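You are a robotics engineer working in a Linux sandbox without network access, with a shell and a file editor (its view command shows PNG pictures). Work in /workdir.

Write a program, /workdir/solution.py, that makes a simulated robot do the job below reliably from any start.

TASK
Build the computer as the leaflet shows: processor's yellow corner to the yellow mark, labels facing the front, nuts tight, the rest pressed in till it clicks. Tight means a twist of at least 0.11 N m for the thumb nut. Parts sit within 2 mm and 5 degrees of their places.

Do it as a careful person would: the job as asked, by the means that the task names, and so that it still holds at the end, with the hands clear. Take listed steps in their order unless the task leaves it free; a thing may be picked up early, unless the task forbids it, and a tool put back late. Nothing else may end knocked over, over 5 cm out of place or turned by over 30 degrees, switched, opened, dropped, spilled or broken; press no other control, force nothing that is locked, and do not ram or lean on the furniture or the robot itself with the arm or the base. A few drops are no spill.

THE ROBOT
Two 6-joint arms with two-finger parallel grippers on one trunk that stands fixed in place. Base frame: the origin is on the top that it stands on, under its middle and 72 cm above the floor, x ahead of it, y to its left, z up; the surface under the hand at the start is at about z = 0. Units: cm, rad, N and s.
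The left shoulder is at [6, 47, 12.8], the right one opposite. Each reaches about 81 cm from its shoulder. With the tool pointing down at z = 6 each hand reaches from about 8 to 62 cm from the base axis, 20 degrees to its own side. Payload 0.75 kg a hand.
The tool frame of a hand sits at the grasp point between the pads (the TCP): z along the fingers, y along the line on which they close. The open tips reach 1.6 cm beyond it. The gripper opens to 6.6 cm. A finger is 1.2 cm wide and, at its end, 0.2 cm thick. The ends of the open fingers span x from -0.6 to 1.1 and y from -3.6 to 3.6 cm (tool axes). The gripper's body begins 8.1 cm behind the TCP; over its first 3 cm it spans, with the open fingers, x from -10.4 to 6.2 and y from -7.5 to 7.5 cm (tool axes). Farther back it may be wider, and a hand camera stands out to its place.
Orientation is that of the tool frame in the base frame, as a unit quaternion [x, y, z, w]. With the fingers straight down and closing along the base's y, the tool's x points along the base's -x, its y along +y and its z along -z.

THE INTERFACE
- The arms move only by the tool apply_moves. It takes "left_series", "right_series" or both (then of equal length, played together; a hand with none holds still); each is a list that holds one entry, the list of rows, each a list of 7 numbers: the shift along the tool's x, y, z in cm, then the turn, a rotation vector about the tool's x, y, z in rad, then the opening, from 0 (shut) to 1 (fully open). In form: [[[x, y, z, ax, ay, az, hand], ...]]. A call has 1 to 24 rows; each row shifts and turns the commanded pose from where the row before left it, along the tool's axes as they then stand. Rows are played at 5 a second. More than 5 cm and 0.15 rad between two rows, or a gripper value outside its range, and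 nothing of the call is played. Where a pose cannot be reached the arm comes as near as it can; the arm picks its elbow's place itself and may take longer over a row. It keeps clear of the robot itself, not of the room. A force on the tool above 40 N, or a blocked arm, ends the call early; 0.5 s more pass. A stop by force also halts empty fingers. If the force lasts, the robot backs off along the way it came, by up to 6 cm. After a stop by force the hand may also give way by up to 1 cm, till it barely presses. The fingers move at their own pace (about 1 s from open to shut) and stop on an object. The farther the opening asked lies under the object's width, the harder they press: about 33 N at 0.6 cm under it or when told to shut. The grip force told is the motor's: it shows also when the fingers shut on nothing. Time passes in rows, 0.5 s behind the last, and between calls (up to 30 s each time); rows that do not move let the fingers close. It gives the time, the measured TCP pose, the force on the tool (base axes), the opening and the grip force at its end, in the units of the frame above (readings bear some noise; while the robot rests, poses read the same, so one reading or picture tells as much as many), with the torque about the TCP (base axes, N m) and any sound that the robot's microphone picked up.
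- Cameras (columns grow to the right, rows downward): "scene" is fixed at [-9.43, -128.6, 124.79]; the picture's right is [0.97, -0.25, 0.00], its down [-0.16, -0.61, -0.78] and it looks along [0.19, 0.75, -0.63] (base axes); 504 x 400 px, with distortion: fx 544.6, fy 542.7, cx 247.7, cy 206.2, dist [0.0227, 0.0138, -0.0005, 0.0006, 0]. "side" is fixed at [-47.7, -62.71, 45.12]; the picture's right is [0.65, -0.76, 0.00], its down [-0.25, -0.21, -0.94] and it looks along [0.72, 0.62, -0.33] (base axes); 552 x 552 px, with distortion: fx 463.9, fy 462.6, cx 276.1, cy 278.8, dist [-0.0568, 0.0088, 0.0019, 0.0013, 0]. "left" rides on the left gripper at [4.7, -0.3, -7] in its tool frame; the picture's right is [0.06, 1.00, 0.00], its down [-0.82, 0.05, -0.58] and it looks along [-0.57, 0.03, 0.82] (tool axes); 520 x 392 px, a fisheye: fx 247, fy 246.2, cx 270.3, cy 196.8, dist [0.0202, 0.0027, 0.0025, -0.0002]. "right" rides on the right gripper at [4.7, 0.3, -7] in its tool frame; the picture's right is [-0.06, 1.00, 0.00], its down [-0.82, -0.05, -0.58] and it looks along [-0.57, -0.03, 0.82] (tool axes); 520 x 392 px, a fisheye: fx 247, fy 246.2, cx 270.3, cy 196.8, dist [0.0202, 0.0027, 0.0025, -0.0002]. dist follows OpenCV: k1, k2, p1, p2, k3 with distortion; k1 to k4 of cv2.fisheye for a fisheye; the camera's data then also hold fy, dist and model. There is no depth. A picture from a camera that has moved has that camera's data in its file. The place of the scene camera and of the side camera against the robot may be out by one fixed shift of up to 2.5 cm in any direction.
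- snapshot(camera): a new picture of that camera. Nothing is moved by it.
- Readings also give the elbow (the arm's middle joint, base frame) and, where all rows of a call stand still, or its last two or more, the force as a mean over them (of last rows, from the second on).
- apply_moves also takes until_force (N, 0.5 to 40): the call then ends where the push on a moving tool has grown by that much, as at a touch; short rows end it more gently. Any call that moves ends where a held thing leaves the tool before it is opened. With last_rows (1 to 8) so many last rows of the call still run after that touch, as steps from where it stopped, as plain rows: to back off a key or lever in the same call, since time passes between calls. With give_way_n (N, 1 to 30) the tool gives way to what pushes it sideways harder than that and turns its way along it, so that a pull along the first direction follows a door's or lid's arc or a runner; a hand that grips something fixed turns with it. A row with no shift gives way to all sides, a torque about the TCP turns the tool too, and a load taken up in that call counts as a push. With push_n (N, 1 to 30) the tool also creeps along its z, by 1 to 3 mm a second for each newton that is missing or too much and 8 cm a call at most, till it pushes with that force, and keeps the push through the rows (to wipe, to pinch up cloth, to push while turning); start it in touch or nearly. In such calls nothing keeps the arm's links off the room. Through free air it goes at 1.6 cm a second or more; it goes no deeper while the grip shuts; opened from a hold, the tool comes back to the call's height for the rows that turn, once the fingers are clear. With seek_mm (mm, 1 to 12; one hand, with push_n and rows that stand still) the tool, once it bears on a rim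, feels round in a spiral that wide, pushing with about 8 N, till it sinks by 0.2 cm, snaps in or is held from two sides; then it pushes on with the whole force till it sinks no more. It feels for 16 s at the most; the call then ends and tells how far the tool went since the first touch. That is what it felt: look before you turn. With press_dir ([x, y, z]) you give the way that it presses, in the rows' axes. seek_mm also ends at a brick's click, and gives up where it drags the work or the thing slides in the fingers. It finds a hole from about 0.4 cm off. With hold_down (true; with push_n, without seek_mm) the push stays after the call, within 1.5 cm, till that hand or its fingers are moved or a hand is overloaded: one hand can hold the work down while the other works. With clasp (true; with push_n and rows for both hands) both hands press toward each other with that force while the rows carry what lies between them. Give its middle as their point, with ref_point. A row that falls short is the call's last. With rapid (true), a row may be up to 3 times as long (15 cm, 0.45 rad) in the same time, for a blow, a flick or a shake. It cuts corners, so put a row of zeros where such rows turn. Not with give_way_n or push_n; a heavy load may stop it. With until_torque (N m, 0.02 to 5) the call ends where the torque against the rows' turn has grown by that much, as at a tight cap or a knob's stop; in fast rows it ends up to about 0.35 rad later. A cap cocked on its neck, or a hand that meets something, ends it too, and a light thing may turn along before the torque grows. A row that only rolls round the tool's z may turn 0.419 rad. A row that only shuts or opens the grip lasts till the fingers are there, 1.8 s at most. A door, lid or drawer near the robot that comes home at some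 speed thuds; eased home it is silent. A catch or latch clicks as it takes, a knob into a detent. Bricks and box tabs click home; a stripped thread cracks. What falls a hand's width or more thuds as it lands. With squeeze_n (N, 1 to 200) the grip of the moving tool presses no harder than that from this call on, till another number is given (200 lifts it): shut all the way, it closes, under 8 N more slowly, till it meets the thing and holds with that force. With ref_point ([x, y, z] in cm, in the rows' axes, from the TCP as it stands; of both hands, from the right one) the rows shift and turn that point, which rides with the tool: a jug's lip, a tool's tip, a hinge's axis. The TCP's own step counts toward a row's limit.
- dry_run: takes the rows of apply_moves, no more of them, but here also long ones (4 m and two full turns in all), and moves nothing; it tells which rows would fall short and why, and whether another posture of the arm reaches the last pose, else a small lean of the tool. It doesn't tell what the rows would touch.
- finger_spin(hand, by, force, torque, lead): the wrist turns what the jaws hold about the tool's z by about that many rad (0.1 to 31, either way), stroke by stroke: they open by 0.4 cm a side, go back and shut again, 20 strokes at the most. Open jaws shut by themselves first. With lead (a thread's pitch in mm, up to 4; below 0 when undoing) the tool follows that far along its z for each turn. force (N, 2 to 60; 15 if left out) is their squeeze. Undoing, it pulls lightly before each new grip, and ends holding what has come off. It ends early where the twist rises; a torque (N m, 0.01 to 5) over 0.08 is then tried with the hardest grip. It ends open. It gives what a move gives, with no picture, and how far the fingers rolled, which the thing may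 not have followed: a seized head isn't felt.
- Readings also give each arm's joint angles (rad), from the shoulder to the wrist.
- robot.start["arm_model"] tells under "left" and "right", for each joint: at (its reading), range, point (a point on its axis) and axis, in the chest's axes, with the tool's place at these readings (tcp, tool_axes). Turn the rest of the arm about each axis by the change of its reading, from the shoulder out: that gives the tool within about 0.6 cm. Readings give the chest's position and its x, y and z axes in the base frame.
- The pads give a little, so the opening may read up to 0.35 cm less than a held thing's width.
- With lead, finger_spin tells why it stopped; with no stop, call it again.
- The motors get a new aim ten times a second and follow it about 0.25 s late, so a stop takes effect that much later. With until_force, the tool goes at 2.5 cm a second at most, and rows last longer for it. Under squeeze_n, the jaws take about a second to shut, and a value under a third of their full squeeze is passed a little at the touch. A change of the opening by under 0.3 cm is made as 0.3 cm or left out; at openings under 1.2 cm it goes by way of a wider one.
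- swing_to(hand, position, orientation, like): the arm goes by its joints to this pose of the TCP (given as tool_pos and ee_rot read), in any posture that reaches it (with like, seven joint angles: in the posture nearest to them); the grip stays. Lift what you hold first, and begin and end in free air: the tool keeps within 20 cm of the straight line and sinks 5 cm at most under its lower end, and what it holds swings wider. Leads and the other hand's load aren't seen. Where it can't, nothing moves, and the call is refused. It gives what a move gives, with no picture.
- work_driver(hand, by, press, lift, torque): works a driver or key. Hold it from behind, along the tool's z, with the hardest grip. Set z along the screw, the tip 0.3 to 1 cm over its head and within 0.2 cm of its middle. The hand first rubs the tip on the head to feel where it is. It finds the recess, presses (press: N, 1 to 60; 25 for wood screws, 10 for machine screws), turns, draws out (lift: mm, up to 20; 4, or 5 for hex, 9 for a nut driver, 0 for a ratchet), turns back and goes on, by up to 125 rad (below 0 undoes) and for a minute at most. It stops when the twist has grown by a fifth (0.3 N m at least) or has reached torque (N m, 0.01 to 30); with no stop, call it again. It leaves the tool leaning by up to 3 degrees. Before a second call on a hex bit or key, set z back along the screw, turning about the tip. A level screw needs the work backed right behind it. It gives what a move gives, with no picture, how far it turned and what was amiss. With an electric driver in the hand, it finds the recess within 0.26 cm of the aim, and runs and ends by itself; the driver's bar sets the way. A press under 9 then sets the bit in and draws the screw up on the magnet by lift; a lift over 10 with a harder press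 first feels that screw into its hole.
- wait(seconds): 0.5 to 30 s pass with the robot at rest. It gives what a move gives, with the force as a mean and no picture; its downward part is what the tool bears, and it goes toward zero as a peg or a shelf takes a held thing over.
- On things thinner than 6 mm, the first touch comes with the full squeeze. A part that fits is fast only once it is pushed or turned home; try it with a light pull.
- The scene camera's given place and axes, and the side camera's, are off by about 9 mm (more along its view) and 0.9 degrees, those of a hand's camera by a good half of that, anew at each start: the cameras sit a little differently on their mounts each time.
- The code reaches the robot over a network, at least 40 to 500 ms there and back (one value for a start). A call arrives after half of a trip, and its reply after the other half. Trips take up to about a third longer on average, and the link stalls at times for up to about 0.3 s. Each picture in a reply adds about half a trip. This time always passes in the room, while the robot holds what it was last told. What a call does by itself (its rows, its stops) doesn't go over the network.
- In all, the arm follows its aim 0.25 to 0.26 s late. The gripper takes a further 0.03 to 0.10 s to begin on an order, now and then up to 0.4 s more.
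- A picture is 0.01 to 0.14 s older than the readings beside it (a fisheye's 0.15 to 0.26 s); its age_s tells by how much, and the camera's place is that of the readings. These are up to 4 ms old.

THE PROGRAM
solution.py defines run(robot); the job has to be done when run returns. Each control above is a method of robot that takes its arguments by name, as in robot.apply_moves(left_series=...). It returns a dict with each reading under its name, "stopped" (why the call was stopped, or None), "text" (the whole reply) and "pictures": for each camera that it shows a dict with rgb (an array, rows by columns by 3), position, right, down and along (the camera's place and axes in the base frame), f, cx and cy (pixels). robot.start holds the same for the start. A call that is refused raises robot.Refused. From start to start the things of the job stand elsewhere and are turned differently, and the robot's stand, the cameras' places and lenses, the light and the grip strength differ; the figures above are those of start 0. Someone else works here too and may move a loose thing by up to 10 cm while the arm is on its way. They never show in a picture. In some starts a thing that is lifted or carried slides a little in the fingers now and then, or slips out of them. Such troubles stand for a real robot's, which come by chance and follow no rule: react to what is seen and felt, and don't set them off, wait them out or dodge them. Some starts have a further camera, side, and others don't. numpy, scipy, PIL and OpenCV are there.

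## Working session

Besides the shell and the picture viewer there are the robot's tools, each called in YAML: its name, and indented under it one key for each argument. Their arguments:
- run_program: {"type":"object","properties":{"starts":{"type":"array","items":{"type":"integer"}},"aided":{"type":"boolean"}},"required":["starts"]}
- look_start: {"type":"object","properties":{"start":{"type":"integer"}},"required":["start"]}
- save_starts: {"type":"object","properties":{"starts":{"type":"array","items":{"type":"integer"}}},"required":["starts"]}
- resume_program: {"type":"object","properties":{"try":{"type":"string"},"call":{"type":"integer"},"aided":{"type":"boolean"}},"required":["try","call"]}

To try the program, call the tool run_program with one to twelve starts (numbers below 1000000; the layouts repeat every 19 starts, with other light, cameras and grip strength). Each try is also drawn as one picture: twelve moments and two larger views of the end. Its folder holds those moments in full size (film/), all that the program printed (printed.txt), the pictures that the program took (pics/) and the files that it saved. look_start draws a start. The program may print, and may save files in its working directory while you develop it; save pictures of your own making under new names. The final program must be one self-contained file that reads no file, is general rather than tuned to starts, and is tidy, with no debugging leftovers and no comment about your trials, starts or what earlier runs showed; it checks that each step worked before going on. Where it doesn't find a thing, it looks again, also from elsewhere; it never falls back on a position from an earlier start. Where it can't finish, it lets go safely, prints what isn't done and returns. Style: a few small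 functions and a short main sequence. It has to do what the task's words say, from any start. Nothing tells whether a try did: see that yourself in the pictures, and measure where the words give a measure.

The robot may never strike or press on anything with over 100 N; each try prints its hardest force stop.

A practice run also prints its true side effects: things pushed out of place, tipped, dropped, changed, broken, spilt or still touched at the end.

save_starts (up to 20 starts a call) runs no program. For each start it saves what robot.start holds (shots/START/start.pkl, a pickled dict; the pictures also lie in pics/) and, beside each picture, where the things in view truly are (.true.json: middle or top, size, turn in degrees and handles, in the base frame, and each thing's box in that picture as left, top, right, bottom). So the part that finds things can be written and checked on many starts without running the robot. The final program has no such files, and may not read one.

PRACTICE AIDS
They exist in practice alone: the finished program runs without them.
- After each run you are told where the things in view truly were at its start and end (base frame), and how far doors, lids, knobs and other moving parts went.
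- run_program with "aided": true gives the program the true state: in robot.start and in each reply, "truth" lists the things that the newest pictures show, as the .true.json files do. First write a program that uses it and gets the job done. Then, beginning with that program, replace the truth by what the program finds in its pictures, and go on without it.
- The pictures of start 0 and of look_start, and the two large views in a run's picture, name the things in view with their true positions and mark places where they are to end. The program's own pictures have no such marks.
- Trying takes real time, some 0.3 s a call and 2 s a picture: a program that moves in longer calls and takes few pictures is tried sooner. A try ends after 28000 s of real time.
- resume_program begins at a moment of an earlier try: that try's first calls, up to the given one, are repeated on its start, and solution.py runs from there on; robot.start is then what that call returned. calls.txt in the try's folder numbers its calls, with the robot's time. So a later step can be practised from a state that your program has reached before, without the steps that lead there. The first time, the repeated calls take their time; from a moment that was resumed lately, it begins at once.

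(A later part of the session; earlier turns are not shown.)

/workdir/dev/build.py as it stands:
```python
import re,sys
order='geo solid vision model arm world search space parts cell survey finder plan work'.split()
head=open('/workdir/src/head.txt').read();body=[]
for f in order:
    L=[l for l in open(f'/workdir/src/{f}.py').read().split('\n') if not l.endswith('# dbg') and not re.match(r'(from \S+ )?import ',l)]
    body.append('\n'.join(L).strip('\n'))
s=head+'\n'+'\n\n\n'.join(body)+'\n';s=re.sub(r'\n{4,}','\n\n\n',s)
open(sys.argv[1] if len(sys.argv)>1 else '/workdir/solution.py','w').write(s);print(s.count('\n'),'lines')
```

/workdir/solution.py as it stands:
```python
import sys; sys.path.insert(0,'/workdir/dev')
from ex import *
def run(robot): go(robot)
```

```bash
cd /workdir; ls; cd dev; python build.py; python chk.py; wc -l /workdir/solution.py; diff /workdir/solution.py /workdir/tmp/built074.py && echo same
```

```text
dev
exp.py
mont.py
pics
runs
shots
solution.py
src
start0
summ.py
tmp
2235 lines
unused ['run'] ['__builtins__', '__doc__', 'run']
twice []
2235 /workdir/solution.py
same
```

run_program:
  starts: [209,210,211,212]

```text
start 209: the program ran to its end; ended at 2848 s after 1619 calls; force stops 0; side effects: none; picture: runs/075_start209/film.png
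truly, at the start (base frame, cm): processor middle [23.2, -18.5, 1.5], turned -13.0 degrees; heat sink middle [45.1, -31.8, 1.8], turned -60.0 degrees; thumb nut middle [29.3, -16.8, 2.6], turned -93.0 degrees; thumb nut middle [29.2, -20.3, 2.6], turned -93.0 degrees; thumb nut middle [29.0, -23.8, 2.6], turned -93.0 degrees; thumb nut middle [28.8, -27.3, 2.6], turned -93.0 degrees; cooling fan middle [9.3, -20.4, 0.8], turned -150.0 degrees; memory stick middle [27.7, 35.3, 2.3], turned 0.0 degrees; memory stick middle [27.7, 30.8, 2.3], turned 0.0 degrees; graphics card middle [27.8, 45.5, 4.1], turned -90.0 degrees; network card middle [24.3, 41.4, 1.7], turned 160.0 degrees; disk drive middle [32.6, -31.5, 5.6], turned -93.0 degrees; disk drive middle [37.2, -31.7, 5.6], turned -93.0 degrees; coin cell middle [22.9, -23.3, 1.5], turned -93.0 degrees; beeper middle [14.6, -30.2, 0.6], turned 24.0 degrees; mainboard frame middle [28.8, 4.0, 2.5], turned -90.0 degrees
truly, at the end (base frame, cm): processor middle [30.4, 5.0, 2.5], turned -90.0 degrees; heat sink middle [30.4, 4.9, 4.4], turned -89.0 degrees; thumb nut middle [33.4, 9.7, 5.3], turned -149.0 degrees; thumb nut middle [27.4, 0.2, 5.3], turned 101.0 degrees; thumb nut middle [27.4, 9.6, 5.3], turned 62.0 degrees; thumb nut middle [33.4, 0.3, 5.3], turned -14.0 degrees; cooling fan middle [30.4, 4.9, 6.5], turned 1.0 degrees; memory stick middle [20.8, 5.3, 3.9], turned -90.0 degrees; memory stick middle [23.0, 5.3, 3.9], turned -90.0 degrees; graphics card middle [30.5, 14.7, 5.9], turned -90.0 degrees; network card middle [34.3, 18.6, 5.5], turned -90.0 degrees; disk drive middle [24.7, -6.8, 6.6], turned -90.0 degrees; disk drive middle [32.7, -6.7, 6.6], turned -89.0 degrees; coin cell middle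 [21.9, 16.9, 2.4], turned 163.0 degrees; beeper middle [20.5, 13.9, 2.6], turned -110.0 degrees; card holder middle [27.7, 38.0, 1.3], turned -90.0 degrees
thumb nut: trying again, as the thumb nut did not go in
thumb nut: trying again, as the thumb nut did not go in
network card: trying again, as the network card lies too tightly
All parts are built in.

start 210: the program ran to its end; ended at 2849 s after 1709 calls; force stops 1, the hardest at 45 N; side effects: none; picture: runs/075_start210/film.png
truly, at the start (base frame, cm): processor middle [28.3, -19.8, 1.5], turned -13.0 degrees; heat sink middle [49.9, -27.0, 1.8], turned 70.0 degrees; thumb nut middle [34.4, -18.1, 2.6], turned -93.0 degrees; thumb nut middle [34.2, -21.6, 2.6], turned -93.0 degrees; thumb nut middle [34.0, -25.1, 2.6], turned -93.0 degrees; thumb nut middle [33.8, -28.6, 2.6], turned -93.0 degrees; cooling fan middle [24.6, -32.6, 1.4], turned -4.0 degrees; memory stick middle [34.8, 34.8, 2.3], turned -12.0 degrees; memory stick middle [33.9, 30.4, 2.3], turned -12.0 degrees; graphics card middle [36.9, 44.7, 4.1], turned -102.0 degrees; network card middle [47.6, 27.6, 0.6], turned 128.0 degrees; disk drive middle [37.6, -32.8, 5.6], turned -93.0 degrees; disk drive middle [42.2, -33.0, 5.6], turned -93.0 degrees; coin cell middle [27.9, -24.5, 1.5], turned -93.0 degrees; beeper middle [14.5, -32.9, 0.6], turned -143.0 degrees; mainboard frame middle [33.8, 4.0, 2.5], turned -90.0 degrees
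truly, at the end (base frame, cm): processor middle [35.4, 5.0, 2.5], turned -90.0 degrees; heat sink middle [35.3, 4.9, 4.4], turned -90.0 degrees; thumb nut middle [38.3, 9.6, 5.3], turned 135.0 degrees; thumb nut middle [32.3, 0.3, 5.3], turned 86.0 degrees; thumb nut middle [32.3, 9.7, 5.3], turned 20.0 degrees; thumb nut middle [38.3, 0.2, 5.3], turned -90.0 degrees; cooling fan middle [35.3, 4.9, 6.5], turned -180.0 degrees; memory stick middle [25.7, 5.4, 3.9], turned -90.0 degrees; memory stick middle [27.9, 5.4, 4.0], turned -90.0 degrees; graphics card middle [35.6, 14.7, 5.9], turned -90.0 degrees; network card middle [39.3, 18.6, 5.5], turned -90.0 degrees; disk drive middle [29.5, -6.7, 6.6], turned -90.0 degrees; disk drive middle [37.5, -6.7, 6.6], turned -90.0 degrees; card holder middle [35.4, 37.5, 1.3], turned -101.0 degrees; parts holder middle [35.5, -26.6, 1.3], turned -93.0 degrees; mainboard frame middle [33.5, 4.3, 2.5], turned -90.0 degrees
coin cell: trying again, as the left arm was stopped: stopped in row 8 (left hand): the held thing left the tool; the commanded pose is now the measured one
coin cell: trying again, as the coin cell was missed
All parts are built in.

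start 211: the program ran to its end; ended at 2688 s after 1602 calls; force stops 0; side effects: none; picture: runs/075_start211/film.png
truly, at the start (base frame, cm): processor middle [28.3, -21.1, 1.5], turned -9.0 degrees; heat sink middle [44.1, -20.7, 2.3], turned -76.0 degrees; thumb nut middle [34.2, -19.0, 2.6], turned -89.0 degrees; thumb nut middle [34.3, -22.5, 2.6], turned -89.0 degrees; thumb nut middle [34.3, -26.0, 2.6], turned -89.0 degrees; thumb nut middle [34.3, -29.5, 2.6], turned -89.0 degrees; cooling fan middle [14.3, -18.0, 0.8], turned 150.0 degrees; memory stick middle [26.5, 33.7, 2.3], turned -10.0 degrees; memory stick middle [25.7, 29.3, 2.3], turned -10.0 degrees; graphics card middle [28.3, 43.7, 4.1], turned -100.0 degrees; network card middle [47.1, 13.7, 0.4], turned 90.0 degrees; disk drive middle [38.4, -33.5, 5.6], turned -89.0 degrees; disk drive middle [43.0, -33.5, 5.6], turned -89.0 degrees; coin cell middle [28.2, -25.9, 1.5], turned -89.0 degrees; beeper middle [11.7, -31.3, 0.6], turned -145.0 degrees; mainboard frame middle [33.8, 4.0, 2.5], turned -90.0 degrees
truly, at the end (base frame, cm): processor middle [35.2, 5.0, 2.5], turned -90.0 degrees; heat sink middle [35.3, 5.0, 4.4], turned 91.0 degrees; thumb nut middle [38.3, 9.7, 5.3], turned 60.0 degrees; thumb nut middle [32.3, 0.3, 5.3], turned -122.0 degrees; thumb nut middle [32.3, 9.7, 5.3], turned 16.0 degrees; thumb nut middle [38.3, 0.3, 5.3], turned -90.0 degrees; cooling fan middle [35.3, 5.0, 6.5], turned 0.0 degrees; memory stick middle [25.7, 5.4, 3.9], turned -90.0 degrees; memory stick middle [27.8, 5.4, 3.9], turned -90.0 degrees; graphics card middle [35.5, 14.7, 5.9], turned -90.0 degrees; network card middle [39.2, 18.6, 5.5], turned -89.0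 degrees; disk drive middle [29.5, -6.7, 6.6], turned -90.0 degrees; disk drive middle [37.5, -6.7, 6.6], turned -90.0 degrees; coin cell middle [26.9, 17.0, 2.4], turned 47.0 degrees; beeper middle [25.5, 14.0, 2.6], turned -148.0 degrees; card holder middle [26.9, 36.5, 1.3], turned -101.0 degrees
All parts are built in.

start 212: the program ran to its end; ended at 3353 s after 1629 calls; force stops 0; side effects: none; picture: runs/075_start212/film.png
truly, at the start (base frame, cm): processor middle [27.3, -19.5, 1.5], turned -10.0 degrees; heat sink middle [8.0, -21.2, 1.7], turned 41.0 degrees; thumb nut middle [33.3, -17.5, 2.6], turned -90.0 degrees; thumb nut middle [33.3, -21.0, 2.6], turned -90.0 degrees; thumb nut middle [33.3, -24.5, 2.6], turned -90.0 degrees; thumb nut middle [33.3, -28.0, 2.6], turned -90.0 degrees; cooling fan middle [58.5, -23.3, 0.8], turned 94.0 degrees; memory stick middle [30.5, 35.3, 2.3], turned -19.0 degrees; memory stick middle [29.1, 31.0, 2.3], turned -19.0 degrees; graphics card middle [33.7, 44.9, 4.1], turned -109.0 degrees; network card middle [26.8, 42.2, 1.0], turned -51.0 degrees; disk drive middle [37.3, -32.0, 5.6], turned -90.0 degrees; disk drive middle [41.9, -32.0, 5.6], turned -90.0 degrees; coin cell middle [27.2, -24.3, 1.5], turned -90.0 degrees; beeper middle [22.6, -38.6, 0.6], turned 93.0 degrees; mainboard frame middle [33.8, 4.0, 2.5], turned -90.0 degrees
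truly, at the end (base frame, cm): heat sink middle [35.5, 4.5, 4.4], turned -91.0 degrees; thumb nut middle [38.5, 9.1, 5.3], turned 107.0 degrees; thumb nut middle [32.4, -0.2, 5.3], turned 134.0 degrees; thumb nut middle [32.5, 9.2, 5.3], turned 19.0 degrees; thumb nut middle [38.4, -0.3, 5.3], turned 17.0 degrees; cooling fan middle [35.5, 4.5, 6.5], turned 180.0 degrees; memory stick middle [25.8, 4.9, 3.9], turned -91.0 degrees; memory stick middle [28.1, 4.9, 3.9], turned -91.0 degrees; graphics card middle [35.8, 14.2, 5.9], turned -90.0 degrees; network card middle [39.6, 18.0, 5.5], turned -90.0 degrees; disk drive middle [29.5, -7.2, 6.6], turned -91.0 degrees; disk drive middle [37.5, -7.3, 6.6], turned -91.0 degrees; coin cell middle [27.2, 16.5, 2.4], turned -89.0 degrees; beeper middle [25.8, 13.5, 2.6], turned 2.0 degrees; card holder middle [31.4, 38.0, 1.3], turned -108.0 degrees; parts holder middle [35.0, -26.0, 1.3], turned -90.0 degrees
heat sink: trying again, as the heat sink is not where it was
network card: trying again, as the network card lies too tightly
graphics card: trying again, as the graphics card has slid in the fingers
All parts are built in.
```

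View /workdir/runs/075_start210/film.png

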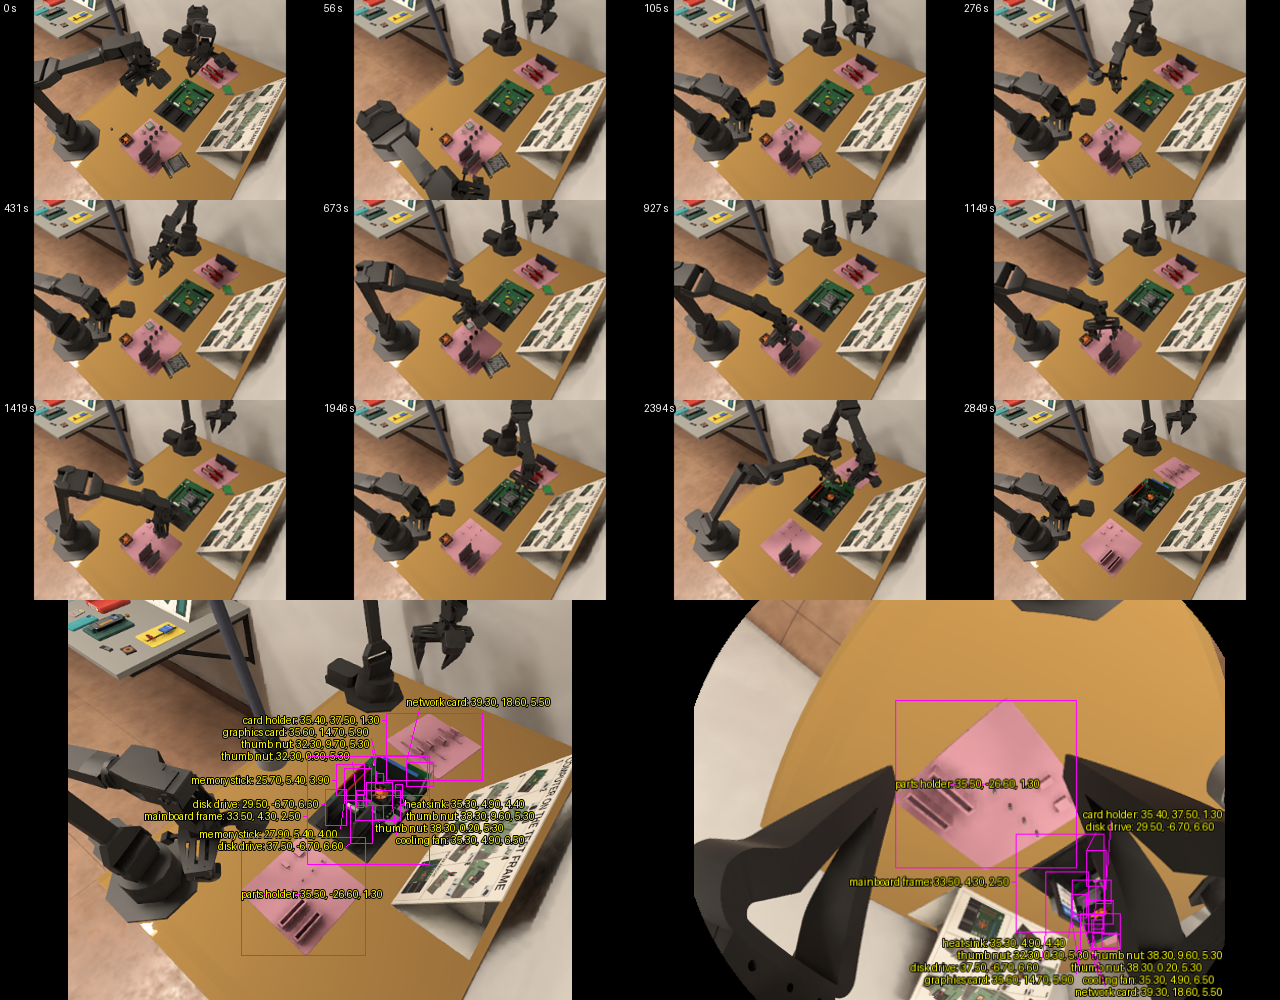

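```bash
cd /workdir; ls runs/075_start210; grep -n -i "stop\|click\|pop\|thud\|crack" runs/075_start210/calls.txt | cut -c1-260 | head -70; ls runs/075_start210/pics | tail -8
```

```text
calls.txt
film
film.png
pics
printed.txt
solution.py
891_right.json
891_right.png
899_left.json
899_left.png
900_right.json
900_right.png
918_left.json
918_left.png
```

```bash
cd /workdir; head -5 runs/075_start210/calls.txt | cut -c1-300; awk 'NF>0' runs/075_start210/calls.txt | grep -v "snapshot" | grep -i -E "stop|heard|click|pop|thud" | cut -c1-220 | head -50; cat runs/075_start210/printed.txt | head; ls runs/075_start210/pics | grep png | sort -n | awk '{printf "%s ", $1}' | fold -w 200 | tail -32; cat dev/v8.py
```

```text
1 3.6 s apply_moves
2 6.2 s apply_moves
3 7.2 s wait
4 7.3 s snapshot
5 13.5 s apply_moves
coin cell: trying again, as the left arm was stopped: stopped in row 8 (left hand): the held thing left the tool; the commanded pose is now the measured one
coin cell: trying again, as the coin cell was missed
All parts are built in.
000_left.png 000_right.png 000_scene.png 000_side.png 005_right.png 011_right.png 014_right.png 020_right.png 023_right.png 027_right.png 030_right.png 034_right.png 038_right.png 042_right.png 045_ri
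ght.png 049_right.png 054_left.png 058_left.png 064_left.png 068_left.png 075_left.png 079_left.png 084_left.png 089_left.png 092_left.png 096_left.png 099_left.png 103_left.png 108_right.png 111_righ
t.png 117_right.png 129_right.png 139_right.png 142_right.png 149_left.png 164_left.png 169_left.png 170_right.png 178_left.png 179_right.png 193_right.png 198_right.png 203_right.png 213_right.png 22
3_right.png 227_right.png 234_left.png 253_left.png 258_left.png 261_left.png 265_left.png 268_left.png 271_left.png 276_right.png 279_right.png 282_right.png 287_left.png 291_left.png 296_left.png 31
6_left.png 319_left.png 325_left.png 339_left.png 345_left.png 346_right.png 350_left.png 351_right.png 355_left.png 356_right.png 366_left.png 385_left.png 389_left.png 392_left.png 410_left.png 415_
left.png 420_right.png 425_right.png 431_right.png 441_right.png 452_left.png 455_left.png 460_left.png 470_left.png 478_left.png 479_right.png 486_left.png 487_right.png 500_left.png 505_left.png 510
_right.png 513_right.png 518_right.png 528_right.png 533_left.png 534_right.png 543_left.png 544_right.png 557_left.png 560_left.png 564_right.png 568_right.png 574_right.png 587_right.png 589_right.p
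ng 593_left.png 594_right.png 603_left.png 604_right.png 609_left.png 610_right.png 622_left.png 713_right.png 716_right.png 721_right.png 735_right.png 737_right.png 743_left.png 744_right.png 750_le
ft.png 751_right.png 765_left.png 854_right.png 857_right.png 863_right.png 873_right.png 875_right.png 881_left.png 882_right.png 890_left.png 891_right.png 899_left.png 900_right.png 918_left.png 10
15_right.png 1018_right.png 1024_right.png 1038_right.png 1040_right.png 1052_left.png 1055_left.png 1061_left.png 1077_left.png 1084_left.png 1085_right.png 1094_left.png 1095_right.png 1098_left.png
 1099_right.png 1104_left.png 1105_right.png 1118_left.png 1205_right.png 1208_right.png 1212_right.png 1222_right.png 1228_left.png 1229_right.png 1238_left.png 1239_right.png 1256_left.png 1260_left
.png 1266_left.png 1279_left.png 1281_left.png 1285_left.png 1286_right.png 1295_left.png 1296_right.png 1303_left.png 1304_right.png 1309_left.png 1310_right.png 1316_left.png 1317_right.png 1321_lef
t.png 1322_right.png 1340_left.png 1343_left.png 1349_left.png 1360_left.png 1362_left.png 1366_left.png 1367_right.png 1374_left.png 1375_right.png 1404_left.png 1407_left.png 1410_left.png 1414_left
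.png 1417_left.png 1420_left.png 1425_left.png 1435_left.png 1442_left.png 1443_right.png 1448_left.png 1449_right.png 1457_left.png 1458_right.png 1467_left.png 1468_right.png 1473_left.png 1474_righ
t.png 1484_left.png 1485_right.png 1491_left.png 1492_right.png 1497_left.png 1498_right.png 1511_left.png 1514_left.png 1519_left.png 1533_left.png 1535_left.png 1540_left.png 1541_right.png 1550_lef
t.png 1551_right.png 1557_left.png 1558_right.png 1564_left.png 1565_right.png 1580_left.png 1585_left.png 1588_left.png 1591_left.png 1595_left.png 1598_left.png 1601_left.png 1604_left.png 1608_righ
t.png 1611_right.png 1616_right.png 1626_right.png 1628_right.png 1633_left.png 1634_right.png 1641_left.png 1642_right.png 1650_left.png 1651_right.png 1674_right.png 1677_right.png 1682_right.png 16
94_right.png 1696_right.png 1700_left.png 1701_right.png 1708_left.png 1709_right.png 1736_left.png 1739_left.png 1743_left.png 1747_left.png 1751_left.png 1756_left.png 1761_left.png 1765_left.png 17
70_right.png 1773_right.png 1776_right.png 1779_right.png from lab import *
D=pickle.load(open('/workdir/runs/'+sys.argv[1]+'/data.pkl','rb'));B=int(os.environ.get('B',0));a,b=map(int,sys.argv[2:4]);ims=[]
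for s in D['shots']:
    if a<=s['call']+B<=b and (len(sys.argv)<5 or s['side']==sys.argv[4]):
        im=np.ascontiguousarray((255*(s['pic']['rgb']/255.)**.7).astype(np.uint8)[::-1,::-1]);cv2.putText(im,f"{s['call']+B} {s['side']}",(2,14),0,.5,(255,255,0),1);ims.append(im)
print(len(ims));tile(ims[:6],3)
```

```bash
cd /workdir; cat > dev/v9.py <<'E'
import sys,cv2,numpy as np
run=sys.argv[1]; ims=[]
for n in sys.argv[2:]:
    im=cv2.imread(f'/workdir/runs/{run}/pics/{n}.png'); im=np.ascontiguousarray((255*(im/255.)**.7).astype(np.uint8)[::-1,::-1]); cv2.putText(im,n,(2,14),0,.5,(0,255,255),1); ims.append(im)
while len(ims)%3: ims.append(ims[0]*0)
cv2.imwrite('/workdir/tmp/m.png',np.vstack([np.hstack(ims[i:i+3]) for i in range(0,len(ims),3)]))
E
python dev/v9.py 075_start210 385_left 410_left 415_left 500_left 505_left 1756_left
```

```text
(no output)
```

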